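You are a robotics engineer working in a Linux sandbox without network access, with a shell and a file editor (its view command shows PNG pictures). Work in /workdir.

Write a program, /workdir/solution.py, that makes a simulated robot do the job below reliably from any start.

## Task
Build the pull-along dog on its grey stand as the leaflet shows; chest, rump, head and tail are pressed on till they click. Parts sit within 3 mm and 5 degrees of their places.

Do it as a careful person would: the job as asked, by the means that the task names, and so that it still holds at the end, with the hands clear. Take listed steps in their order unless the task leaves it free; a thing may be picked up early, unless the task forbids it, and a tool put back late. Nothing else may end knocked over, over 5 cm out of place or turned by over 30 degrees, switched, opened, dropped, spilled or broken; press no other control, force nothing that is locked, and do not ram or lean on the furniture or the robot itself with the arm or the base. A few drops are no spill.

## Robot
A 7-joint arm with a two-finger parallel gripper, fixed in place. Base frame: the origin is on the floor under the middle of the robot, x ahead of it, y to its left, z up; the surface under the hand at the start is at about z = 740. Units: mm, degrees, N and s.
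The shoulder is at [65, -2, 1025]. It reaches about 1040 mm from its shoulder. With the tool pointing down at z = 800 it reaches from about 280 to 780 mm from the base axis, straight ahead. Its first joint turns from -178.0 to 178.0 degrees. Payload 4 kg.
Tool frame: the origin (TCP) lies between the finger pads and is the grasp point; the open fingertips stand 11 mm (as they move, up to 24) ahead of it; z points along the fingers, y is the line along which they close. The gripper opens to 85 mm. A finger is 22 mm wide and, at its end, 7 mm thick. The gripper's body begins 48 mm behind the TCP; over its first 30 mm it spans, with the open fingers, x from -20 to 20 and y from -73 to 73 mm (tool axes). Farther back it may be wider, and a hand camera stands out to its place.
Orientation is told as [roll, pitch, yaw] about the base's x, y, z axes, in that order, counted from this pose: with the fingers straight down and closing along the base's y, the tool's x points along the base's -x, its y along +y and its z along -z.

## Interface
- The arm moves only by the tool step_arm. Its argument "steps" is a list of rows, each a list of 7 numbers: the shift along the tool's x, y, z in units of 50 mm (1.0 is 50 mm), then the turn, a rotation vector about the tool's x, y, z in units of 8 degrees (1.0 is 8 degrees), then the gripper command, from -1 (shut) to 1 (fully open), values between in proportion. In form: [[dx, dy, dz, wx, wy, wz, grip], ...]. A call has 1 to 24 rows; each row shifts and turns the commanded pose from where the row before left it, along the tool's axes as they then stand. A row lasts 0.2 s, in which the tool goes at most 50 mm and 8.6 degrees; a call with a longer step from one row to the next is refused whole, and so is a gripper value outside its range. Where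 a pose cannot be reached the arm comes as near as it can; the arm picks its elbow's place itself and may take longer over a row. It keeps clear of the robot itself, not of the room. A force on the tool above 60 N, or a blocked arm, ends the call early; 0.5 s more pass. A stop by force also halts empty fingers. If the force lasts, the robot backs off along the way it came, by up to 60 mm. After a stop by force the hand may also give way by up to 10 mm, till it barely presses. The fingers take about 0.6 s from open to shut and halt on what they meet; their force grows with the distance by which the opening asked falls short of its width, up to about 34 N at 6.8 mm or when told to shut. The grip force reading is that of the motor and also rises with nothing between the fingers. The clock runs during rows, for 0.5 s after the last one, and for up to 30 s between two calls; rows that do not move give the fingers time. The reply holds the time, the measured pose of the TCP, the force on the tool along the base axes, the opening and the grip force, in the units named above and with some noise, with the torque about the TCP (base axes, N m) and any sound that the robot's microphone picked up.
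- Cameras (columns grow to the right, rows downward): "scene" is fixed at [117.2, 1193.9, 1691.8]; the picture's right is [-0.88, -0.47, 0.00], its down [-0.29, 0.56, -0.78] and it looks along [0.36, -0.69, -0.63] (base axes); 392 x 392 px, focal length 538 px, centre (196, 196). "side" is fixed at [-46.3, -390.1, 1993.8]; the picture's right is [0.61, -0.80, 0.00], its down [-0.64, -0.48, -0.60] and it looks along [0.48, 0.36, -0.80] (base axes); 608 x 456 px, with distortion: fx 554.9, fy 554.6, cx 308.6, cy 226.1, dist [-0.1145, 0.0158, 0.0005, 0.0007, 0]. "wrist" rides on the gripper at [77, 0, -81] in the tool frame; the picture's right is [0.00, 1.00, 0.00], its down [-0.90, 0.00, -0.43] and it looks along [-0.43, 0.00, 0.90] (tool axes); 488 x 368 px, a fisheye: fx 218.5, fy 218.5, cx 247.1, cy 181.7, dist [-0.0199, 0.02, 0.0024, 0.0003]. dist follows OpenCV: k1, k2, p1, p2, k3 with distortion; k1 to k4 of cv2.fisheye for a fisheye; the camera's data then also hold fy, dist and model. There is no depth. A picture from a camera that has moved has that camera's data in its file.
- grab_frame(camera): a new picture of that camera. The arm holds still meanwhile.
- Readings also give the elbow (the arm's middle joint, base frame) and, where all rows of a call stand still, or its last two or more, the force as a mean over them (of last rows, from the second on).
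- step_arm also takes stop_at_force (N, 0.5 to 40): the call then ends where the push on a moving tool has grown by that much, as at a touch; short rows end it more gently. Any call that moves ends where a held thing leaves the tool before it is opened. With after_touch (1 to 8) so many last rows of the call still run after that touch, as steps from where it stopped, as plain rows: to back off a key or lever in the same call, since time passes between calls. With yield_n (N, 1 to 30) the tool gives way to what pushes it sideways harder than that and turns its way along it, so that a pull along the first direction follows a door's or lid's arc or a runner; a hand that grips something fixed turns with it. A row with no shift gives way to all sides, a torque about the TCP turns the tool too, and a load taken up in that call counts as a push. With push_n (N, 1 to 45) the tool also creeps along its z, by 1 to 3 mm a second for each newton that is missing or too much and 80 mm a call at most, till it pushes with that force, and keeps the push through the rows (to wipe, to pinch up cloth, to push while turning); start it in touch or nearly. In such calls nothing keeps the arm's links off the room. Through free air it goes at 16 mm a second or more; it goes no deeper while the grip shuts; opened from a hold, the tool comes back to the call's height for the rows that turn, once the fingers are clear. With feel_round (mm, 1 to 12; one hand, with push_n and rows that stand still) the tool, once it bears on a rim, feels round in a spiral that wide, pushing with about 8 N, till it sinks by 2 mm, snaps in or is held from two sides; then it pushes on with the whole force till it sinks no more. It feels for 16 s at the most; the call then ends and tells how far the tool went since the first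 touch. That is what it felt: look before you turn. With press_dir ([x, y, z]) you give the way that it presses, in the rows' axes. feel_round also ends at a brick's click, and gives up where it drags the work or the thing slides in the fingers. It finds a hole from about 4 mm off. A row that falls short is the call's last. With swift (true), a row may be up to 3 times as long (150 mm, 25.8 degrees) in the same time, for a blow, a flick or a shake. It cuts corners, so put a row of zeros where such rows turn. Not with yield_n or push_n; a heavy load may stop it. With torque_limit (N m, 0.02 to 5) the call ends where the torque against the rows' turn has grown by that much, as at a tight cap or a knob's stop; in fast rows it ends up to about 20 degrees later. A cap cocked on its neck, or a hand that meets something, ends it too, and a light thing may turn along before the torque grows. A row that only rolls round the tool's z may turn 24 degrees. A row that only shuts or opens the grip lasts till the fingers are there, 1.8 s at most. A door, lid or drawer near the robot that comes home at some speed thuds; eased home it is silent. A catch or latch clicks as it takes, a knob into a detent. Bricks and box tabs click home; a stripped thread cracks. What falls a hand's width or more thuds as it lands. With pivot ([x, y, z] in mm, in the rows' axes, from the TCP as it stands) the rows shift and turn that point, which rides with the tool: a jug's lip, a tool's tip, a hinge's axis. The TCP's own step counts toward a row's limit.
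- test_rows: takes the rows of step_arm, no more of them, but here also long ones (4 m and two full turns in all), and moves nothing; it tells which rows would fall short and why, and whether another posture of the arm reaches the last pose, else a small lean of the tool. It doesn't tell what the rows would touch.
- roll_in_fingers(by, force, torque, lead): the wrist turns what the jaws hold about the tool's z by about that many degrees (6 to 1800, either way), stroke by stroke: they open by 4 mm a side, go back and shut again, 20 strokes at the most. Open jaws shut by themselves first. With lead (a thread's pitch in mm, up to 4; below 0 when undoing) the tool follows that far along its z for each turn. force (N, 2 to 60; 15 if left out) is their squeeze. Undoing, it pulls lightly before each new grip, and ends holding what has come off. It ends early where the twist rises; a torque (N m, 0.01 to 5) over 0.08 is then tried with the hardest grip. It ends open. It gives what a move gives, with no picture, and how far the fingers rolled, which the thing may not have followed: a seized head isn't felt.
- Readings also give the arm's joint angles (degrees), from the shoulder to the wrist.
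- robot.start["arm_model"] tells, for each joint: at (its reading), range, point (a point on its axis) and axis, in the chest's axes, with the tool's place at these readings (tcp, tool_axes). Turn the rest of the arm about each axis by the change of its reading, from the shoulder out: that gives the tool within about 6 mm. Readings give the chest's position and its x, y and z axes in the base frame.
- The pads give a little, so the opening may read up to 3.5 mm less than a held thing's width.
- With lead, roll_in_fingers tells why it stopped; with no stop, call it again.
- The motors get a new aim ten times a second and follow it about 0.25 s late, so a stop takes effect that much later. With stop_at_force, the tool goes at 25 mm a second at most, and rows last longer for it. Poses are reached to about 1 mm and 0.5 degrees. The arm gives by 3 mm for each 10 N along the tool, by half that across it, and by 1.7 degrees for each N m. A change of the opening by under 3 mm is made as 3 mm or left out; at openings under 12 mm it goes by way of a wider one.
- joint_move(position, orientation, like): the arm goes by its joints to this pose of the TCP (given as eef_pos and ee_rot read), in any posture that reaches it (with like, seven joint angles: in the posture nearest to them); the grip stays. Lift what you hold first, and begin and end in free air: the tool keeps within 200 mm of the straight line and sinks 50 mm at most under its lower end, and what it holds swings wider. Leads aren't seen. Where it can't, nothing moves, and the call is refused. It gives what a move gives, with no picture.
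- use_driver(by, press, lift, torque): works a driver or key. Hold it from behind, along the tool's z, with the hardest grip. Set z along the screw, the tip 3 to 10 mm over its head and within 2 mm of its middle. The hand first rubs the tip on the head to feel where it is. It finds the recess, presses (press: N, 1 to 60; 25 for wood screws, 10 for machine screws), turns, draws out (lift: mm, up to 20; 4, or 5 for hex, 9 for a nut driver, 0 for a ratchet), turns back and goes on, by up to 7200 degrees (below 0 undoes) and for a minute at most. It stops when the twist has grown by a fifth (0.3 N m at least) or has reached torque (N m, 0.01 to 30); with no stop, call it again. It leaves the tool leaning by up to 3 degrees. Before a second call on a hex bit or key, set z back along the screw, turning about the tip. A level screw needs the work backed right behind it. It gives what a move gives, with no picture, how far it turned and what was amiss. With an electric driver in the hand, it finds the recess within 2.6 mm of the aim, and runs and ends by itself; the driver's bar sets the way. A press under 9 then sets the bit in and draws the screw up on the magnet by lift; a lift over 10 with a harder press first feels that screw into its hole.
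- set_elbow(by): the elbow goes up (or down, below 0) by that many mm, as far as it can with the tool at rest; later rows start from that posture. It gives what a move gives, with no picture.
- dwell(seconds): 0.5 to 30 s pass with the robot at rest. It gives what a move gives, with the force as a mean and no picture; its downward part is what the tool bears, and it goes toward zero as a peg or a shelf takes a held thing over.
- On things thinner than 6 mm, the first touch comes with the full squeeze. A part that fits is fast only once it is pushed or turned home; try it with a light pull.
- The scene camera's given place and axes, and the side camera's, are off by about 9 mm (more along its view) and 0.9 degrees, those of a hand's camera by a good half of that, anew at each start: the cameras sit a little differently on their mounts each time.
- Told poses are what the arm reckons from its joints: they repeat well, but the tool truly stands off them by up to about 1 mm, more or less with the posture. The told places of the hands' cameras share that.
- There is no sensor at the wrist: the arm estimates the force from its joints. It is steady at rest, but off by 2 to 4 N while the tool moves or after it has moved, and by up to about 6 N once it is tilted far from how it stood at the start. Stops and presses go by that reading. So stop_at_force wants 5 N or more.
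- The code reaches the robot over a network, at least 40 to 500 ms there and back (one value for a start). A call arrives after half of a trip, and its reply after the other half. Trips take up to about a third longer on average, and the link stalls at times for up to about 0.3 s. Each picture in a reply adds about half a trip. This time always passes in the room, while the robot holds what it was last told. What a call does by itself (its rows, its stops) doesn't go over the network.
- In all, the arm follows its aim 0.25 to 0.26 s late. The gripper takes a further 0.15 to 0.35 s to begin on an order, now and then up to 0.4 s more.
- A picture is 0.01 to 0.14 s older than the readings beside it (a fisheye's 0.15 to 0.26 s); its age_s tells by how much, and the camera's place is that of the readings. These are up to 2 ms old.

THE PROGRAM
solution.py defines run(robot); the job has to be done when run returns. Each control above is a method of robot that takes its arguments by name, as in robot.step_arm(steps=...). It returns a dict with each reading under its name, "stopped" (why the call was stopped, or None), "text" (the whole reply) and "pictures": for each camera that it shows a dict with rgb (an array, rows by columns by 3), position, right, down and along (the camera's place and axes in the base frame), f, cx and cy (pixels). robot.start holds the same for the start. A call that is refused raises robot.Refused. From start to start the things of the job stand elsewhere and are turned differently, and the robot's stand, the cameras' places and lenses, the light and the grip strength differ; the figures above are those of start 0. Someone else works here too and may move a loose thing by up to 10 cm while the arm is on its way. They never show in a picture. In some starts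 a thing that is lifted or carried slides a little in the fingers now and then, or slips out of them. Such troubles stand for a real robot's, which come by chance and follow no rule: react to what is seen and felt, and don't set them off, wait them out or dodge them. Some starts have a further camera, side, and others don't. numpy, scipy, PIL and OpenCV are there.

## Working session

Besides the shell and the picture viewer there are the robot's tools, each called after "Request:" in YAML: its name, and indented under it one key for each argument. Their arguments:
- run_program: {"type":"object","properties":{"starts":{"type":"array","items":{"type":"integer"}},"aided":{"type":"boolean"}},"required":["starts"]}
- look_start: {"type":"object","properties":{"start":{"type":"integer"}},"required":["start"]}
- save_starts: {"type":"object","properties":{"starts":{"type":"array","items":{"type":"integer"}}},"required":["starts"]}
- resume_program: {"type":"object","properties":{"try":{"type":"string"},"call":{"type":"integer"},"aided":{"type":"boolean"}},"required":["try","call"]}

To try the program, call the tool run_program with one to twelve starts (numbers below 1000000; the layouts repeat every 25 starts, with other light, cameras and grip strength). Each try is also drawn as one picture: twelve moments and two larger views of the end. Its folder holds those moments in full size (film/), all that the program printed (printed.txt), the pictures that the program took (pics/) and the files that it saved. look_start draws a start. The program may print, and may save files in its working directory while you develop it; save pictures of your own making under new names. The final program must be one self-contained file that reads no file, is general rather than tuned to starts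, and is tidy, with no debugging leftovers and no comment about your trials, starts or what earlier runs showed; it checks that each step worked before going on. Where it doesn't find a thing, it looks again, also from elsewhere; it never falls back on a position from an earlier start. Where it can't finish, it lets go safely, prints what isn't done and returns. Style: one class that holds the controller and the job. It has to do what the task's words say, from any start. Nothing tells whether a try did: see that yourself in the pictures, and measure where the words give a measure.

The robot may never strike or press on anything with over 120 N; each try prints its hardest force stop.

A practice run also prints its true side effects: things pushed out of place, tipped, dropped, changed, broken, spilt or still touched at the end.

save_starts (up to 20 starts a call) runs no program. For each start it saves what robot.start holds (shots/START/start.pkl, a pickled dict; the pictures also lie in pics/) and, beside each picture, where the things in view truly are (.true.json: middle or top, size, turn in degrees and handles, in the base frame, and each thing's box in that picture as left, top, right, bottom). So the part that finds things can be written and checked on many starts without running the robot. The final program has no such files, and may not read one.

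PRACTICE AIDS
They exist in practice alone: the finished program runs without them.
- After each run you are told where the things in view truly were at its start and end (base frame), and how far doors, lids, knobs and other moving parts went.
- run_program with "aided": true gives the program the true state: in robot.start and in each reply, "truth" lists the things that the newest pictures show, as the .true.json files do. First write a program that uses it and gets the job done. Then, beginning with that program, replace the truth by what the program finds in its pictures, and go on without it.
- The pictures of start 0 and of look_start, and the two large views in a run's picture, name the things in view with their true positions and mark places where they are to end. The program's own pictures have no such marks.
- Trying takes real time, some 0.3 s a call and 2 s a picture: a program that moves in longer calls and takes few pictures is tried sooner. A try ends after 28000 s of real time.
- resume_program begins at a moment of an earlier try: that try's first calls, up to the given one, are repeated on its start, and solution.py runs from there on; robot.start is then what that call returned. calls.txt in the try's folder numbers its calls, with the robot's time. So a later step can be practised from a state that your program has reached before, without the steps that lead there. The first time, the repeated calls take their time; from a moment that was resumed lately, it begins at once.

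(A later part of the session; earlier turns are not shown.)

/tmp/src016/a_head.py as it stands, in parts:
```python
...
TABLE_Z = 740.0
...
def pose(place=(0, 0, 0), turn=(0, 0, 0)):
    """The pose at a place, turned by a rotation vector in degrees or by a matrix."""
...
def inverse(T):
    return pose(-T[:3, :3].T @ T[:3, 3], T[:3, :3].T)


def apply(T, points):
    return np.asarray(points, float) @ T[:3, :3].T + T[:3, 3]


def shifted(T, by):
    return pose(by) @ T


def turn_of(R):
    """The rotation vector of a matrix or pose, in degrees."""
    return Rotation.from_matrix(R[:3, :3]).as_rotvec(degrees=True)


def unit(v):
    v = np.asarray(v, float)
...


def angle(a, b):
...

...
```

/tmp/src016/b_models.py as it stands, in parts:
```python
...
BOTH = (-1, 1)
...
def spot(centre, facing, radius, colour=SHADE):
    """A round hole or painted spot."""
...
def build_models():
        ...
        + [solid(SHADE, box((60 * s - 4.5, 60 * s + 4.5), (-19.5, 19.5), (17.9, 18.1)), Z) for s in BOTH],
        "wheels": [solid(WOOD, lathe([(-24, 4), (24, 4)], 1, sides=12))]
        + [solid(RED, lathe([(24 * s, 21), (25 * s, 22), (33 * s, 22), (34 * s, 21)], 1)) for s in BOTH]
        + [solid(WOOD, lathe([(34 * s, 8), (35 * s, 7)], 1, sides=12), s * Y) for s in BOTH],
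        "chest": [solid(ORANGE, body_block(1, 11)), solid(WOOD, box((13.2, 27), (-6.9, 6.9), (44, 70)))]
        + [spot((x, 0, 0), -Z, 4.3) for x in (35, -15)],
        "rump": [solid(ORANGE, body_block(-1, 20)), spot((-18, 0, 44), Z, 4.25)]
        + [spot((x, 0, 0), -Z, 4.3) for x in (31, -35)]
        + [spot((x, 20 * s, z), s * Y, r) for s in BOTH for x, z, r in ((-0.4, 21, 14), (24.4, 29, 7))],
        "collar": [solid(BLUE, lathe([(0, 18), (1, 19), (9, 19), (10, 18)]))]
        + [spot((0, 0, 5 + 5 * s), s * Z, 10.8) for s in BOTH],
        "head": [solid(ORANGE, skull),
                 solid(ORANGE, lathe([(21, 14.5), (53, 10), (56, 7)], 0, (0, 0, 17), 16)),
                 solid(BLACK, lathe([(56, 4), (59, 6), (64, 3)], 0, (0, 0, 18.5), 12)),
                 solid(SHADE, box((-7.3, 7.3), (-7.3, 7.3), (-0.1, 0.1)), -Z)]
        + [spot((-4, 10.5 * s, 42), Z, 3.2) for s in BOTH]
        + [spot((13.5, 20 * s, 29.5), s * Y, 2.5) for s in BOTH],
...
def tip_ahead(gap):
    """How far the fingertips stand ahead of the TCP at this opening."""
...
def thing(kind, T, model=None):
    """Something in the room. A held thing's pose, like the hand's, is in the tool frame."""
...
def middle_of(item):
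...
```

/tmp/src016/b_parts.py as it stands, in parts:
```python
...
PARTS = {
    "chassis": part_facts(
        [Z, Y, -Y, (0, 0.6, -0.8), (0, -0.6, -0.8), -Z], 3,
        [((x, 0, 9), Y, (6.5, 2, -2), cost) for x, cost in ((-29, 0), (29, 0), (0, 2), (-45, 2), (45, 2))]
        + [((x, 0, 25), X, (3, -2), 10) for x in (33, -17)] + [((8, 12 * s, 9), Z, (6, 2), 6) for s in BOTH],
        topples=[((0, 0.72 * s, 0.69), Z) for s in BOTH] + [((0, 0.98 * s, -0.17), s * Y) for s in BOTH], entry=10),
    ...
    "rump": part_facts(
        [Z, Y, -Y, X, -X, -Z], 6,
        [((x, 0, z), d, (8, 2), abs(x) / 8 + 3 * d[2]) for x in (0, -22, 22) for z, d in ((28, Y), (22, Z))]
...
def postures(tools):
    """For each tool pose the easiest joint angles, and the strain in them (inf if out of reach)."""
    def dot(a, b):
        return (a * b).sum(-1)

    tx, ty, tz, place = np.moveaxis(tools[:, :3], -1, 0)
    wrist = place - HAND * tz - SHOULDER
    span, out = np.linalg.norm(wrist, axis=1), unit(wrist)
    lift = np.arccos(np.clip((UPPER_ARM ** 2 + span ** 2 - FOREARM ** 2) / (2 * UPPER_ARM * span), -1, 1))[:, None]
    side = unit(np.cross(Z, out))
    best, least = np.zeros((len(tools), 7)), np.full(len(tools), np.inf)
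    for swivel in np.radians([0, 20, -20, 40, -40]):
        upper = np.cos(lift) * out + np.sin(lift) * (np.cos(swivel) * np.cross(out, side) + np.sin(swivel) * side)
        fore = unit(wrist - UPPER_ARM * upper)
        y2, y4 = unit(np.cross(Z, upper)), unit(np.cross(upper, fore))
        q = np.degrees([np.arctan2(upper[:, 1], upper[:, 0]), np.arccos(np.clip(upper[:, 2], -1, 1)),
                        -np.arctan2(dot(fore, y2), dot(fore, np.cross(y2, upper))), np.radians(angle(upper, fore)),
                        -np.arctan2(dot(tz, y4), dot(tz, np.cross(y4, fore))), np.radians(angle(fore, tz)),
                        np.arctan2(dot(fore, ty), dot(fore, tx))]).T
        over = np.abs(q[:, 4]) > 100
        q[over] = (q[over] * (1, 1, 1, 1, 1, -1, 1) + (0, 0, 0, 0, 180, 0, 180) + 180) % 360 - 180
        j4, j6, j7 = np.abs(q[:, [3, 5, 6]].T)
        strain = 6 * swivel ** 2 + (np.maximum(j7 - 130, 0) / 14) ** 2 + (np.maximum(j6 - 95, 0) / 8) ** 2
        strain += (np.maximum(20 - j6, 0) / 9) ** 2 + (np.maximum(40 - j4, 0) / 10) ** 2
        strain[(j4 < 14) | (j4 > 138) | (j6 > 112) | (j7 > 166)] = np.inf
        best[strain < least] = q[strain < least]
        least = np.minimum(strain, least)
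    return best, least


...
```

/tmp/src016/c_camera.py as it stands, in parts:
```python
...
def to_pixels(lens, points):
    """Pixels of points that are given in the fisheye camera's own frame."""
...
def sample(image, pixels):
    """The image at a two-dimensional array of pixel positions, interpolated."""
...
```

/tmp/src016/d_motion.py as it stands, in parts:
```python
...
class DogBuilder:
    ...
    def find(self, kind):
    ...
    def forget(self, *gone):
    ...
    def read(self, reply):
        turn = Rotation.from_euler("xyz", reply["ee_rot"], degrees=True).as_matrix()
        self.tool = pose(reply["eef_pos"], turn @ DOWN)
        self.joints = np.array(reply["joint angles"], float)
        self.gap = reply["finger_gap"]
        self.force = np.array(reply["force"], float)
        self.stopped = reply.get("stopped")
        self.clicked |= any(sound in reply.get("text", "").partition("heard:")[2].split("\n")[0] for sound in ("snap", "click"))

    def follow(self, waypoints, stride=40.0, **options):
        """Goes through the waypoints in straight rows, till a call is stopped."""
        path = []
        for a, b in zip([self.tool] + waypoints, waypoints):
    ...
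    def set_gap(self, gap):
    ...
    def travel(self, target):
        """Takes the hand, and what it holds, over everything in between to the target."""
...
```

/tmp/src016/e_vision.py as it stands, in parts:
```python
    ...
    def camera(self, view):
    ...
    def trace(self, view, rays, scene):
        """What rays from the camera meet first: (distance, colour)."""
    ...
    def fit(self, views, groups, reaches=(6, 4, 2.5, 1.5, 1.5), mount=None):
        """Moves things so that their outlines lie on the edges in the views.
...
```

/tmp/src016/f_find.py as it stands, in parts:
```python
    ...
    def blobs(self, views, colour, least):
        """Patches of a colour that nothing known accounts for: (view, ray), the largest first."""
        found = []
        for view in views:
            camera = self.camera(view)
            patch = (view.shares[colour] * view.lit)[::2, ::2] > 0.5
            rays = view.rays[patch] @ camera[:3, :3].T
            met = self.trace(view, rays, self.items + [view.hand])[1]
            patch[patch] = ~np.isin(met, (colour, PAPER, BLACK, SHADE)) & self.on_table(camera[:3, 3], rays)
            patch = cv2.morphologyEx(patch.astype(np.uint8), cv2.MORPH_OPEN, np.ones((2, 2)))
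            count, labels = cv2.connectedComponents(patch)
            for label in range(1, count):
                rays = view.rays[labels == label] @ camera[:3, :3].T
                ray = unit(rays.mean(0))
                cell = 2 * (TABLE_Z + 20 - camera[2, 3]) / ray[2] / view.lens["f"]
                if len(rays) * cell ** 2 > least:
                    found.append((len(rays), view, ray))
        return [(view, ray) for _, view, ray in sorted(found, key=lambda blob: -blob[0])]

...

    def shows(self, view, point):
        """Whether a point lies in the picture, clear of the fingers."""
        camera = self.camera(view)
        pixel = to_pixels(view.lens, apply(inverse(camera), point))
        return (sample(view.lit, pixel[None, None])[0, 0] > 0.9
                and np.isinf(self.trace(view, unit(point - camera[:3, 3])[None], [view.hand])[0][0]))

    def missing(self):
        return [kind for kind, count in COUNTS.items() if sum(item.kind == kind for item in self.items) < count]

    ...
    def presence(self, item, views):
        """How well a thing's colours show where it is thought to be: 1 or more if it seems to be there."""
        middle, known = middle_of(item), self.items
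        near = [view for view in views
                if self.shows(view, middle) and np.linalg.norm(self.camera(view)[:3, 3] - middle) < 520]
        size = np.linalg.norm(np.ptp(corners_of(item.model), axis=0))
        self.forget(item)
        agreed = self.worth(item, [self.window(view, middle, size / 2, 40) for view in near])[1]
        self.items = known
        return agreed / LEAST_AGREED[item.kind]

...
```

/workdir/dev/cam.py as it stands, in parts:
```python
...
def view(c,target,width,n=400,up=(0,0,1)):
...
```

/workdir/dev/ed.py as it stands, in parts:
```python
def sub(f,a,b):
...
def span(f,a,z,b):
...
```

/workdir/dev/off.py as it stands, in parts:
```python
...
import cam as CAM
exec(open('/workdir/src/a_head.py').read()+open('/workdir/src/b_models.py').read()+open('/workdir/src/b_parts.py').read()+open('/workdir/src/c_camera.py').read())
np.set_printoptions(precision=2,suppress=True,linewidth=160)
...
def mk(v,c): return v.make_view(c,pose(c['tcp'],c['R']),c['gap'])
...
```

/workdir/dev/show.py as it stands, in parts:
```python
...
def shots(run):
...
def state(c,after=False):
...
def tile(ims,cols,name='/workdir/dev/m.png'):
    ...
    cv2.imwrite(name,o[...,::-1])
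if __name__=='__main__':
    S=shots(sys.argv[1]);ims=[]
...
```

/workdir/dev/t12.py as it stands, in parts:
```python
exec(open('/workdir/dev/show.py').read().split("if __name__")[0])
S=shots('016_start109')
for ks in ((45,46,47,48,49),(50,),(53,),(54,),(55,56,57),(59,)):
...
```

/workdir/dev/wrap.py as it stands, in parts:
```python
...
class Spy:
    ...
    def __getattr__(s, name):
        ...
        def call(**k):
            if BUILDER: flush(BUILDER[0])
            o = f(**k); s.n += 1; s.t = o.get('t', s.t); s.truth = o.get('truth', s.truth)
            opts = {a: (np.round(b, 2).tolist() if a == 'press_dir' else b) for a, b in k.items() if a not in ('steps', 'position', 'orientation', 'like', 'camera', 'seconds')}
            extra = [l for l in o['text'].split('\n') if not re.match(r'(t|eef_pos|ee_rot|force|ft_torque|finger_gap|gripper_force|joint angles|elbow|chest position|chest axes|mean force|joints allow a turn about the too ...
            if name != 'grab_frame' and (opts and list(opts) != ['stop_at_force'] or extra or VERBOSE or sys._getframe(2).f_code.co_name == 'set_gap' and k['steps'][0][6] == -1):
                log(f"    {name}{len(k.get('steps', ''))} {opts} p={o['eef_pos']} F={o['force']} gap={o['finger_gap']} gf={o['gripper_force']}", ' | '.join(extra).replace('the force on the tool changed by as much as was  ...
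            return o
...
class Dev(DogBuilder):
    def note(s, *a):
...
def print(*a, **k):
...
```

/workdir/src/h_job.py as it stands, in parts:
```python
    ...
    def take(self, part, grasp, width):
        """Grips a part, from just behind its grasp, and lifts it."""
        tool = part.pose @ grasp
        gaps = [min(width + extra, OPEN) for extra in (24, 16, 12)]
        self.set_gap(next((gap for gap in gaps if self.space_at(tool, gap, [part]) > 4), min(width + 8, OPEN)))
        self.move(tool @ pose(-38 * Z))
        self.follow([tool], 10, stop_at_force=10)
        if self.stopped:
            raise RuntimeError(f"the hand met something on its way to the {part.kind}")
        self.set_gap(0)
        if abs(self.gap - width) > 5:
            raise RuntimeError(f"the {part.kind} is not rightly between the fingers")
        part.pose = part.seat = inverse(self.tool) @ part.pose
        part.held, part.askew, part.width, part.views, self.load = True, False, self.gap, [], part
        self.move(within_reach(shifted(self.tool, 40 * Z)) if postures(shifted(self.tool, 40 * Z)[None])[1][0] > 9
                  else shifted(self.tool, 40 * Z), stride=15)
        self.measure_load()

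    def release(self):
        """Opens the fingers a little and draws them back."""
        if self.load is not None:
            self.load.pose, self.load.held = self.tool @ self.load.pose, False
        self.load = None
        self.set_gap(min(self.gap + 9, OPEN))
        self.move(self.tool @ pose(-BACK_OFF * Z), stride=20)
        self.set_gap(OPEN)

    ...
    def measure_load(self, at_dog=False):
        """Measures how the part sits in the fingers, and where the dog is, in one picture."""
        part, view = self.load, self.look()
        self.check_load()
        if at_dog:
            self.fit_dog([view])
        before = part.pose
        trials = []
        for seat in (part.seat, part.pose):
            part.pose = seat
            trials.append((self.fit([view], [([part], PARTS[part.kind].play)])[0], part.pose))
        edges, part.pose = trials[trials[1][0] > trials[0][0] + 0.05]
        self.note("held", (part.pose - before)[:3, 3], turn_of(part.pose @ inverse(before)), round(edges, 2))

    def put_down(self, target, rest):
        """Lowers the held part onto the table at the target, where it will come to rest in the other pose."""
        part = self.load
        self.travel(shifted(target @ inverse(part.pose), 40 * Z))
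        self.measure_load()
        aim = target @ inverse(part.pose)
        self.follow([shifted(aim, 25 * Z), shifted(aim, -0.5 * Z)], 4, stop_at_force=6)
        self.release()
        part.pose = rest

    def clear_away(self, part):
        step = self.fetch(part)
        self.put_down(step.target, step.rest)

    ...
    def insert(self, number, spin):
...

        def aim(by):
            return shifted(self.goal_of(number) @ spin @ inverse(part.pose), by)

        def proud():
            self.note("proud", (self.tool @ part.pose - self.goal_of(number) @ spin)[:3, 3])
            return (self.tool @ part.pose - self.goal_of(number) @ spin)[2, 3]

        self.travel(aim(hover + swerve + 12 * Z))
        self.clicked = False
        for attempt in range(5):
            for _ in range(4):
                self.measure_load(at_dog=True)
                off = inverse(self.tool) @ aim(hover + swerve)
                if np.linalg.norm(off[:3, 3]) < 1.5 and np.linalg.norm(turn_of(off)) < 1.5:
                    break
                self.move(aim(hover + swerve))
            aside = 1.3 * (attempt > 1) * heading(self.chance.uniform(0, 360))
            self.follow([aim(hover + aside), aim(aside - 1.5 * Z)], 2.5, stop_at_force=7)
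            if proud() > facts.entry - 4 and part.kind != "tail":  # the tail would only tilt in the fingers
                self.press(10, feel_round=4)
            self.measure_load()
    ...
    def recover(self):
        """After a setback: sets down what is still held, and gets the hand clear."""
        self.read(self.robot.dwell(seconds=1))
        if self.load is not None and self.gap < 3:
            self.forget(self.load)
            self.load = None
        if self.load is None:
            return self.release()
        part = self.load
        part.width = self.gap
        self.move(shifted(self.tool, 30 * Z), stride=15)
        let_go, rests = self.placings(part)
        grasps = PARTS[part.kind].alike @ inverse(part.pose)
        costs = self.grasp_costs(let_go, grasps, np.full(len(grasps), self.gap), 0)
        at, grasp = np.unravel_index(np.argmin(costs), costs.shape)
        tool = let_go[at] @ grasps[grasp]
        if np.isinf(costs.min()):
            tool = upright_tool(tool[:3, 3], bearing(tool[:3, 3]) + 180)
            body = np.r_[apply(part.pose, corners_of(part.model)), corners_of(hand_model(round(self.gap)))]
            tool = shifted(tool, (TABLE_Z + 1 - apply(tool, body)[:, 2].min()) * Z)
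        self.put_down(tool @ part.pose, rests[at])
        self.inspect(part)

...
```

```bash
cd /workdir; cat > dev/t13.py <<'E'
exec(open('/workdir/dev/show.py').read().split("if __name__")[0])
ims=[]
for run in ('016_start109','016_start110','016_start113','016_start119'):
  S=shots(run)
  for s in (1,-1):
    best=None
    for k,c in enumerate(S):
        v=state(c,True);r=v.find('rump')
        if r is None or r.held: continue
        eye=apply(inverse(r.pose),c['position']);d=eye-(0,20*s,22);px=to_pixels(c,(apply(r.pose,(0,20*s,22))-c['position'])@np.array([c['right'],c['down'],c['along']]).T)
        q=unit(d)[1]*s/np.linalg.norm(d)*(np.linalg.norm(px-(247,150))<130)
        if best is None or q>best[0]: best=(q,k,v,r)
    q,k,v,r=best;view=mk(v,S[k]);g=np.stack(np.meshgrid(np.arange(-50,50,.25),[0],np.arange(50,-6,-.25),indexing='xy'),-1)[0].transpose(1,0,2)+(0,20*s,0)
    px=to_pixels(view.lens,apply(inverse(v.camera(view))@r.pose,g));im=sample(S[k]['rgb'],px)
    for x,z,rr in ((-0.4, 21, 14), (24.4, 29, 7)): cv2.circle(im,(int((x+50)*4),int((50-z)*4)),rr*4,(0,255,0))
    cv2.putText(im,f'{run[-3:]} {k} side {s}',(4,14),0,.5,(255,255,0));ims.append(im)
tile(ims,2)
E
python dev/t13.py
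```

```text
(no output)
```

View /workdir/dev/m.png

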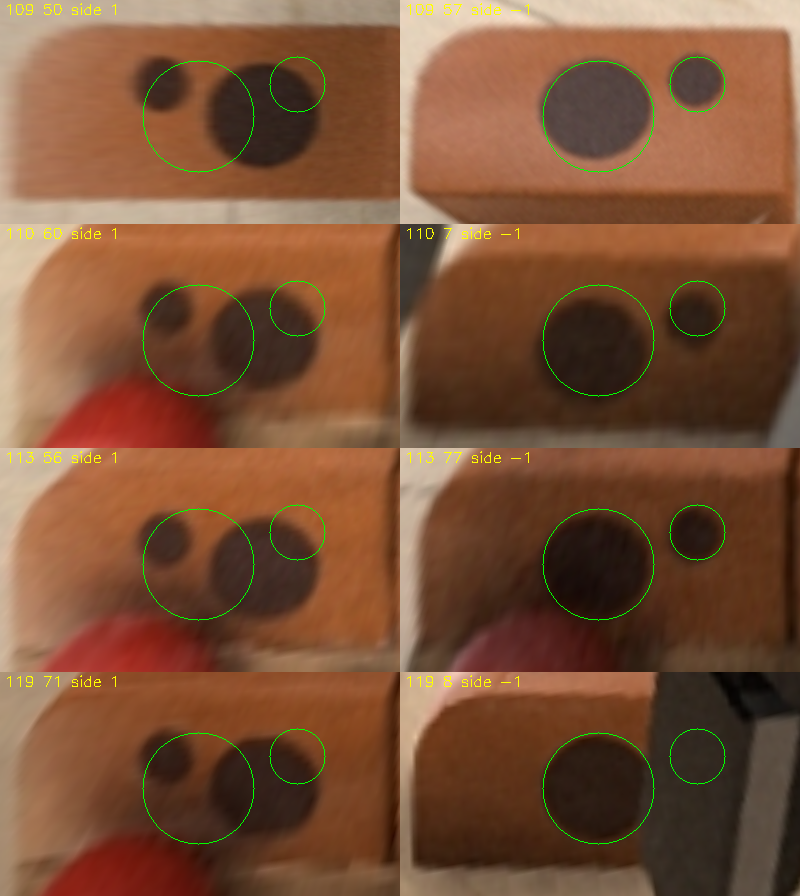

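```bash
cd /workdir; python - <<'E'
exec(open('/workdir/dev/ed.py').read())
sub('src/b_models.py','[spot((x, 20 * s, z), s * Y, r) for s in BOTH for x, z, r in ((-0.4, 21, 14), (24.4, 29, 7))]','[spot((7.5 + x * s, 20 * s, z), s * Y, r) for s in BOTH for x, z, r in ((8.3, 21, 13.5), (-16.7, 29, 6.7))]')
f='src/b_parts.py'
sub(f,'[Z, Y, -Y, X, -X, -Z], 6,','[Z, Y, -Y, -X, -Z, X], 5,')
sub(f,'''        strain += (np.maximum(20 - j6, 0) / 9) ** 2 + (np.maximum(40 - j4, 0) / 10) ** 2
''','''        strain += (np.maximum(25 - j6, 0) / 9) ** 2 + 10 * over + (np.maximum(np.abs(j4 - 80) - 40, 0) / 9) ** 2
''')
f='src/f_find.py'
sub(f,'''                if len(rays) * cell ** 2 > least:''','''                if len(rays) * cell ** 2 > least and self.shows(view, camera[:3, 3] + ray * cell * view.lens["f"] / 2):''')
span(f,'''    def shows(self''','''    def missing''','''    def shows(self, view, point, limit=1100):
        """Whether a point lies in the picture, clear of the fingers, and is neither far nor seen at a grazing angle."""
        camera = self.camera(view)
        pixel, toward = to_pixels(view.lens, apply(inverse(camera), point)), point - camera[:3, 3]
        return (toward @ toward < limit * max(camera[2, 3] - TABLE_Z, 60)
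                and sample(view.lit, pixel[None, None])[0, 0] > 0.9
                and np.isinf(self.trace(view, unit(toward)[None], [view.hand])[0][0]))

''')
sub(f,'''        near = [view for view in views
                if self.shows(view, middle) and np.linalg.norm(self.camera(view)[:3, 3] - middle) < 520]
        size''','''        near = [view for view in views if self.shows(view, middle, 700)]
        size''')
f='src/d_motion.py'
sub(f,'''        self.stopped = reply.get("stopped")
''','''        self.stopped = reply.get("stopped")
        if self.load is not None and "left the tool" in (self.stopped or ""):
            lost, self.load = self.load, None
            self.forget(lost)
            raise RuntimeError(f"the {lost.kind} slipped out of the fingers")
''')
f='src/h_job.py'
span(f,'''        before = part.pose
        trials = []''','''    def put_down''','''        before = part.pose

        def fitted(start, **options):
            part.pose = start
            return self.fit([view], [([part], PARTS[part.kind].play)], **options)[0], part.pose

        edges, seat = fitted(part.seat)
        if edges < 0.8 * part.edges:  # it may have slid or tipped between the pads
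            pivot = (tip_ahead(self.gap) - 6) * Z
            starts = [shifted(part.seat, (x, 0, z)) for x in range(-36, 37, 6) for z in range(-6, 31, 6)]
            starts += [pose(pivot, turn * Y) @ shifted(part.seat, -pivot) for turn in range(-45, 46, 10)]
            rough = sorted([fitted(start, reaches=(8, 3)) for start in starts], key=lambda trial: -trial[0])
            best = max([fitted(start) for _, start in rough[:4]], key=lambda trial: trial[0])
            self.note("slide", round(edges, 2), round(best[0], 2), (best[1] - part.seat)[:3, 3])
            if best[0] > edges + 0.1:
                edges, seat, part.seat = *best, best[1]
        part.pose, part.edges = seat, max(edges, 0.9 * part.edges)
        self.note("held", (part.pose - before)[:3, 3], turn_of(part.pose @ inverse(before)), round(edges, 2))
        return edges

''')
sub(f,'''        part.held, part.askew, part.width, part.views, self.load = True, False, self.gap, [], part
''','''        part.held, part.askew, part.width, part.edges, part.views = True, False, self.gap, 0.65, []
        self.load = part
''')
sub(f,'self.travel(aim(hover + swerve + 12 * Z))','self.travel(aim(hover + swerve + 22 * Z))')
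sub(f,'''                self.measure_load(at_dog=True)
''','''                if self.measure_load(at_dog=True) < 0.25:
                    raise RuntimeError(f"the {part.kind} is not seen well in the fingers")
''')
sub(f,'''        self.read(self.robot.dwell(seconds=1))
        if self.load is not None and self.gap < 3:
            self.forget(self.load)
            self.load = None
''','''        if self.load is not None:
            self.set_gap(0)
            if self.gap < 3:
                self.forget(self.load)
                self.load = None
''')
E
./build.sh
cat > dev/t14.py <<'E'
import os;os.environ['OMP_NUM_THREADS']=os.environ['OPENBLAS_NUM_THREADS']='1'
exec(open('/workdir/dev/show.py').read().split("if __name__")[0])
rng=np.random.default_rng(1)
def trial(a):
    run,k,off=a;c=shots(run)[k];v=state(c,True);p=v.load;true=p.pose.copy();view=mk(v,c);v.look=lambda:view;v.check_load=lambda:0;v.note=lambda *a:0
    p.seat=true;p.edges=0.1;e0=v.measure_load();true=p.pose.copy()
    p.pose=p.seat=shifted(true,-np.array(off));p.edges=max(e0,.65)*.95;t=time.time();e=v.measure_load()
    return f"{run[-3:]} {k} {p.kind} off {off} e0 {e0:.2f} e {e:.2f} err {middle_of(p)-middle_of(thing(p.kind,true))} {np.linalg.norm(turn_of(inverse(true)@p.pose)):.1f} t={time.time()-t:.1f}"
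jobs=[('016_start109',52,(0,0,0))]
for run in ('016_start110','016_start113'):
    S=shots(run);seen=Counter()
    for k,c in enumerate(S):
        h=[i[0] for i in c['after'] if i[2]]
        if h and any(i[2] for i in c['items']):
            seen[h[0]]+=1
            if seen[h[0]] in (2,3): jobs.append((run,k,(int(rng.uniform(-4,4)),0,int(rng.uniform(3,16)))))
import multiprocessing as mp
with mp.Pool(2) as p:
    for o in p.imap(trial,jobs): print(o)
E
python dev/t14.py
```

```text
109 52 rump off (0, 0, 0) e0 0.12 e 0.40 err [-38.65   0.11  11.43] 5.5 t=1.4
110 10 rump off (0, 0, 15) e0 0.85 e 0.86 err [ 0.01  0.01 -0.01] 0.0 t=1.3
110 13 chassis off (-2, 0, 15) e0 0.86 e 0.86 err [ 0.  0. -0.] 0.0 t=2.0
110 14 chassis off (-1, 0, 8) e0 0.89 e 0.89 err [ 0.  0. -0.] 0.0 t=2.0
110 19 wheels off (2, 0, 8) e0 0.67 e 0.65 err [ 0.06 -0.01 -0.08] 1.3 t=1.6
110 20 wheels off (0, 0, 3) e0 0.62 e 0.62 err [ 0.2   0.02 -0.43] 0.9 t=0.0
110 31 chest off (2, 0, 9) e0 0.76 e 0.80 err [-0.54 -0.3   0.94] 0.5 t=1.2
110 33 chest off (-1, 0, 13) e0 0.66 e 0.67 err [ 0.01  0.   -0.02] 0.0 t=1.3
110 38 rump off (-1, 0, 8) e0 0.86 e 0.86 err [ 0.01  0.   -0.01] 0.0 t=1.3
110 44 collar off (-2, 0, 8) e0 0.71 e 0.55 err [ 4.25  0.48 -6.16] 6.9 t=0.0
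110 45 collar off (-2, 0, 6) e0 0.80 e 0.69 err [ 2.74  0.09 -3.68] 3.5 t=0.0
110 53 head off (2, 0, 6) e0 0.82 e 0.82 err [-0. -0.  0.] 0.0 t=1.9
110 54 head off (0, 0, 15) e0 0.83 e 0.83 err [-0.04  0.    0.07] 0.2 t=1.9
110 58 ear off (3, 0, 12) e0 0.80 e 0.80 err [-0.13 -0.01  0.17] 0.4 t=1.2
110 59 ear off (0, 0, 6) e0 0.81 e 0.81 err [ 0.25  0.01 -0.35] 0.7 t=1.2
110 70 tail off (-2, 0, 15) e0 0.71 e 0.76 err [-2.79  0.01  7.85] 0.7 t=1.1
110 71 tail off (0, 0, 4) e0 0.67 e 0.65 err [ 1.36 -0.05 -2.85] 2.0 t=0.0
113 10 chassis off (0, 0, 13) e0 0.89 e 0.89 err [-0.   -0.   -0.01] 0.2 t=2.0
113 11 chassis off (0, 0, 14) e0 0.88 e 0.88 err [-0.   -0.   -0.02] 0.2 t=2.0
113 16 wheels off (-3, 0, 9) e0 0.50 e 0.52 err [ 0.37  0.22 -0.57] 0.9 t=1.7
113 17 wheels off (0, 0, 3) e0 0.47 e 0.46 err [ 0.96  0.24 -1.29] 1.2 t=1.6
113 28 chest off (1, 0, 14) e0 0.81 e 0.83 err [-0.99 -0.49  1.24] 1.6 t=1.2
113 30 chest off (0, 0, 6) e0 0.78 e 0.79 err [ 0.19  0.18 -0.33] 0.1 t=1.2
113 39 rump off (2, 0, 9) e0 0.73 e 0.73 err [-0.    0.   -0.05] 0.0 t=1.4
113 40 rump off (0, 0, 12) e0 0.72 e 0.73 err [-0.07  0.09 -0.  ] 0.3 t=1.4
113 44 collar off (-2, 0, 13) e0 0.73 e 0.73 err [ 0.02 -0.   -0.03] 0.1 t=1.1
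113 45 collar off (1, 0, 13) e0 0.80 e 0.80 err [ 0.05 -0.   -0.07] 0.1 t=1.1
113 50 head off (-2, 0, 13) e0 0.81 e 0.82 err [ 0.1   0.08 -0.14] 0.2 t=1.7
113 51 head off (-2, 0, 4) e0 0.82 e 0.83 err [ 0.31  0.09 -0.39] 0.1 t=0.0
113 55 ear off (2, 0, 14) e0 0.79 e 0.78 err [ 0.29  0.08 -0.41] 1.5 t=1.1
113 56 ear off (3, 0, 9) e0 0.80 e 0.82 err [ 0.64  0.08 -0.8 ] 3.5 t=1.1
113 67 tail off (-1, 0, 3) e0 0.70 e 0.70 err [ 1.35  0.08 -2.41] 1.2 t=0.0
113 68 tail off (1, 0, 12) e0 0.71 e 0.74 err [-2.82 -0.19  5.45] 2.5 t=1.2
```

```bash
cd /workdir && ls && wc -l src/* && cat build.sh
```

```text
build.sh
dev
pics
runs
shots
solution.py
src
start0
   84 src/a_head.py
  193 src/b_models.py
  180 src/b_parts.py
   61 src/c_camera.py
  166 src/d_motion.py
  167 src/e_vision.py
  237 src/f_find.py
  128 src/g_plan.py
  289 src/h_job.py
 1505 total
#!/bin/bash
cd /workdir; cat src/[a-h]_*.py > solution.py
[ "$1" = final ] || cat dev/wrap.py >> solution.py
python -c "import ast;ast.parse(open('/workdir/solution.py').read())"
```

```bash
cd /workdir && cat src/h_job.py
```

```text
    # ------------------------------------------------------------ handling parts

    def take(self, part, grasp, width):
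        """Grips a part, from just behind its grasp, and lifts it."""
        tool = part.pose @ grasp
        gaps = [min(width + extra, OPEN) for extra in (24, 16, 12)]
        self.set_gap(next((gap for gap in gaps if self.space_at(tool, gap, [part]) > 4), min(width + 8, OPEN)))
        self.move(tool @ pose(-38 * Z))
        self.follow([tool], 10, stop_at_force=10)
        if self.stopped:
            raise RuntimeError(f"the hand met something on its way to the {part.kind}")
        self.set_gap(0)
        if abs(self.gap - width) > 5:
            raise RuntimeError(f"the {part.kind} is not rightly between the fingers")
        part.pose = part.seat = inverse(self.tool) @ part.pose
        part.held, part.askew, part.width, part.edges, part.views = True, False, self.gap, 0.65, []
        self.load = part
        self.move(within_reach(shifted(self.tool, 40 * Z)) if postures(shifted(self.tool, 40 * Z)[None])[1][0] > 9
                  else shifted(self.tool, 40 * Z), stride=15)
        self.measure_load()

    def release(self):
        """Opens the fingers a little and draws them back."""
        if self.load is not None:
            self.load.pose, self.load.held = self.tool @ self.load.pose, False
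        self.load = None
        self.set_gap(min(self.gap + 9, OPEN))
        self.move(self.tool @ pose(-BACK_OFF * Z), stride=20)
        self.set_gap(OPEN)

    def fit_dog(self, views):
        """Fits the chassis and what is clicked onto it, which has a little play on the stand."""
        rigid = [item for item in self.items if item.built and (item.kind == "chassis" or item.clicked)]
        rigid = rigid or [self.find("stand")]
        base, before = rigid[0], rigid[0].pose
        self.fit(views, [(rigid, SETTLED)])
        level = resting(base.model, Z, middle_of(base), bearing(base.pose[:3, 0]), before[2, 3])
        for item in rigid[1:] + [base]:
            item.pose = level @ inverse(base.pose) @ item.pose

    def measure_load(self, at_dog=False):
        """Measures how the part sits in the fingers, and where the dog is, in one picture."""
        part, view = self.load, self.look()
        self.check_load()
        if at_dog:
            self.fit_dog([view])
        before = part.pose

        def fitted(start, **options):
            part.pose = start
            return self.fit([view], [([part], PARTS[part.kind].play)], **options)[0], part.pose

        edges, seat = fitted(part.seat)
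        if edges < 0.8 * part.edges:  # it may have slid or tipped between the pads
            pivot = (tip_ahead(self.gap) - 6) * Z
            starts = [shifted(part.seat, (x, 0, z)) for x in range(-36, 37, 6) for z in range(-6, 31, 6)]
            starts += [pose(pivot, turn * Y) @ shifted(part.seat, -pivot) for turn in range(-45, 46, 10)]
            rough = sorted([fitted(start, reaches=(8, 3)) for start in starts], key=lambda trial: -trial[0])
            best = max([fitted(start) for _, start in rough[:4]], key=lambda trial: trial[0])
            self.note("slide", round(edges, 2), round(best[0], 2), (best[1] - part.seat)[:3, 3])
            if best[0] > edges + 0.1:
                edges, seat, part.seat = *best, best[1]
        part.pose, part.edges = seat, max(edges, 0.9 * part.edges)
        self.note("held", (part.pose - before)[:3, 3], turn_of(part.pose @ inverse(before)), round(edges, 2))
        return edges

    def put_down(self, target, rest):
        """Lowers the held part onto the table at the target, where it will come to rest in the other pose."""
        part = self.load
        self.travel(shifted(target @ inverse(part.pose), 40 * Z))
        self.measure_load()
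        aim = target @ inverse(part.pose)
        self.follow([shifted(aim, 25 * Z), shifted(aim, -0.5 * Z)], 4, stop_at_force=6)
        self.release()
        part.pose = rest

    def clear_away(self, part):
        step = self.fetch(part)
        self.put_down(step.target, step.rest)

    def choose(self, kind):
        """The loose part of a kind that lies nearest to the stand."""
        if not self.loose(kind):
            self.explore()
        if not self.loose(kind):
            raise RuntimeError(f"the {kind} was not found")
        return min(self.loose(kind), key=lambda item: np.linalg.norm(middle_of(item) - self.goal_of(0)[:3, 3]))

    def fetch(self, part, goals=None):
        """Takes a part in a grasp that suits one of the goals, or else a free spot, and gives the plan for it.

        On the way the part is regrasped, and others are cleared away, as needed.
        """
        for _ in range(12):
            part = part if part in self.items else self.choose(part.kind)
            step = self.plan(part, goals)
            if step is None:
                if len(part.views) < 3:
                    part = self.inspect(part) or part
                elif other := goals and self.blocker(part, goals):
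                    self.clear_away(other)
                else:
                    part.views = []
                    raise RuntimeError(f"there is no grasp for the {part.kind}")
                continue
            self.set_gap(OPEN)
            self.travel(part.pose @ step.grasp @ pose(-BACK_OFF * Z))
            before, view = thing(part.kind, part.pose), self.look()
            found = self.reidentify([view] + (part.views if self.presence(part, [view]) > 1 else []), part)
            if found is not None and (found.edges < 0.55 or self.setbacks > 1) and len(found.views) < 3:
                part = self.inspect(found) or part
            elif not self.review([view], found) and found is part and same_pose(part, before, 6, 8):
                self.take(part, step.grasp, step.width)
                if step.last:
                    return step
                self.put_down(step.target, step.rest)
            else:
                part = found or part
        raise RuntimeError(f"the {part.kind} could not be brought into a fitting grasp")

    def press(self, force, **options):
        self.send([np.zeros(6)] * 5, push_n=force, press_dir=(-self.tool[2, :3]).tolist(), **options)

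    def insert(self, number, spin):
        """Lines the held part up over its place, feels for the opening and pushes the part in."""
        part, facts = self.load, PARTS[self.load.kind]
        hover, swerve = (facts.entry + 6) * Z, self.goal_of(number)[:3, :3] @ facts.swerve

        def aim(by):
            return shifted(self.goal_of(number) @ spin @ inverse(part.pose), by)

        def proud():
            self.note("proud", (self.tool @ part.pose - self.goal_of(number) @ spin)[:3, 3])
            return (self.tool @ part.pose - self.goal_of(number) @ spin)[2, 3]

        self.travel(aim(hover + swerve + 22 * Z))
        self.clicked = False
        for attempt in range(5):
            for _ in range(4):
                if self.measure_load(at_dog=True) < 0.25:
                    raise RuntimeError(f"the {part.kind} is not seen well in the fingers")
                off = inverse(self.tool) @ aim(hover + swerve)
                if np.linalg.norm(off[:3, 3]) < 1.5 and np.linalg.norm(turn_of(off)) < 1.5:
                    break
                self.move(aim(hover + swerve))
            aside = 1.3 * (attempt > 1) * heading(self.chance.uniform(0, 360))
            self.follow([aim(hover + aside), aim(aside - 1.5 * Z)], 2.5, stop_at_force=7)
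            if proud() > facts.entry - 4 and part.kind != "tail":  # the tail would only tilt in the fingers
                self.press(10, feel_round=4)
            self.measure_load()
            for force in (18, 30, 45) if facts.press_at else (12,):
                if not self.clicked and (-3 if facts.press_at else 2) < proud() < facts.entry - 3:
                    self.press(force)
            if self.clicked:
                self.press(20)
            if self.clicked or proud() < (facts.entry - 3 if facts.press_at else min(facts.entry - 6, 6)):
                return self.release()
            self.move(shifted(self.tool, (facts.entry + 8 - proud()) * Z), stride=8)
        raise RuntimeError(f"the {part.kind} did not go in")

    def press_home(self, part):
        """Presses a part that is in its place, but has not clicked, with the shut fingertips."""
        tips = apply(part.pose, PARTS[part.kind].press_at)
        tools = [upright_tool(tips + tip_ahead(0) * Z, yaw) for yaw in range(0, 360, 30)]
        tool = min(tools, key=lambda T: postures(T[None])[1][0] - self.space_at(T, 0, [part]))
        self.set_gap(0)
        self.travel(shifted(tool, 25 * Z))
        self.follow([shifted(tool, -5 * Z)], 4, stop_at_force=8)
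        for force in (30, 45):
            if not self.clicked:
                self.press(force)
        for depth in (15, 17.5):
            if not self.clicked:
                self.follow([shifted(self.tool, -depth * Z)], 2)
        self.move(shifted(tool, 50 * Z))
        self.set_gap(OPEN)

    def misfit(self, part, views):
        """How far a part is from where it is thought to be, in mm or degrees; inf if it is not seen there."""
        trial = thing(part.kind, part.pose)
        self.forget(part)
        edges = self.fit(views, [([trial], FREE / 2)])[0]
        self.items.append(part)
        off = np.linalg.norm(middle_of(trial) - middle_of(part)), np.linalg.norm(turn_of(inverse(part.pose) @ trial.pose))
        self.note("seat", middle_of(trial) - middle_of(part), turn_of(trial.pose @ inverse(part.pose)), round(edges, 2))
        return max(off[0], off[1] * 3 / 5) if edges > 0.4 else np.inf

    def check_dog(self):
        """Looks at the dog from all sides. A part that is not held down and has left its place is loose again."""
        views = self.look_round(apply(self.goal_of(0), 40 * Z), 230)
        self.fit_dog(views)
        for part in sorted([item for item in self.items if item.step is not None], key=lambda item: -item.step):
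            covered = any(space_between(part.model, shifted(part.pose, 12 * Z), item.model, item.pose) < -1
                          for item in self.items if item.step is not None and item.step > part.step)
            if not part.clicked and not covered and self.misfit(part, views) > 5:
                part.built, part.step = False, None
                self.inspect(part)

    # ------------------------------------------------------------ the job

    def get_bearings(self):
        """Finds the stand and the parts."""
        if self.find("stand") is None or not self.find("stand").built:
            views = self.survey()
            if self.find("stand") is None:
                raise RuntimeError("the stand was not found")
            self.search(self.calibrate(views), askew=True)

    def steps_left(self):
        return [number for number in range(len(STEPS)) if all(item.step != number for item in self.items)]

    def mount_part(self):
        """Does the first step of the leaflet that is still open."""
        if self.setbacks and len(self.steps_left()) < len(STEPS):
            self.check_dog()
        if set(self.missing()) - {"leaflet"}:
            self.explore()
        number = self.steps_left()[0]
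        kind = STEPS[number][0]
        for _ in range(6):
            other = self.in_the_way(number)
            if other is None:
                break
            self.clear_away(other)
        goal = self.goal_of(number)
        spin = inverse(goal) @ self.fetch(self.choose(kind), list(goal @ PARTS[kind].alike)).target
        part = self.load
        self.insert(number, spin)
        part.pose = self.goal_of(number) @ spin
        if not self.clicked and self.misfit(part, [self.look()]) > 5:
            if self.misfit(part, self.look_round(middle_of(part), 190)) > 4:
                self.inspect(part)
                raise RuntimeError(f"the {kind} does not sit right")
        if PARTS[kind].press_at and not self.clicked:
            self.press_home(part)
            if not self.clicked:
                print(f"The {kind} is on, but no click was heard.")
        part.built, part.step, part.clicked = True, number, self.clicked

    def recover(self):
        """After a setback: sets down what is still held, and gets the hand clear."""
        if self.load is not None:
            self.set_gap(0)
            if self.gap < 3:
                self.forget(self.load)
                self.load = None
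        if self.load is None:
            return self.release()
        part = self.load
        part.width = self.gap
        self.move(shifted(self.tool, 30 * Z), stride=15)
        let_go, rests = self.placings(part)
        grasps = PARTS[part.kind].alike @ inverse(part.pose)
        costs = self.grasp_costs(let_go, grasps, np.full(len(grasps), self.gap), 0)
        at, grasp = np.unravel_index(np.argmin(costs), costs.shape)
        tool = let_go[at] @ grasps[grasp]
        if np.isinf(costs.min()):
            tool = upright_tool(tool[:3, 3], bearing(tool[:3, 3]) + 180)
            body = np.r_[apply(part.pose, corners_of(part.model)), corners_of(hand_model(round(self.gap)))]
            tool = shifted(tool, (TABLE_Z + 1 - apply(tool, body)[:, 2].min()) * Z)
        self.put_down(tool @ part.pose, rests[at])
        self.inspect(part)

    def persist(self, action):
        """Tries something till it works, a few times at most. Tells whether it did."""
        for self.setbacks in range(7):
            try:
                if self.setbacks:
                    self.recover()
                action()
                return True
            except (RuntimeError, self.robot.Refused) as trouble:
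                print(f"Setback: {trouble}")
        return False

    def build(self):
        going = self.persist(self.get_bearings)
        for _ in range(2 * len(STEPS)):
            if going and self.steps_left():
                going = self.persist(self.mount_part) and (self.steps_left() or self.persist(self.check_dog))
        if not going:
            self.persist(self.recover)
        self.persist(self.straighten)
        left = [STEPS[number][0] for number in self.steps_left()]
        print(f"Not done: {', '.join(left)}." if left else "The dog is built.")


def run(robot):
    DogBuilder(robot).build()
```

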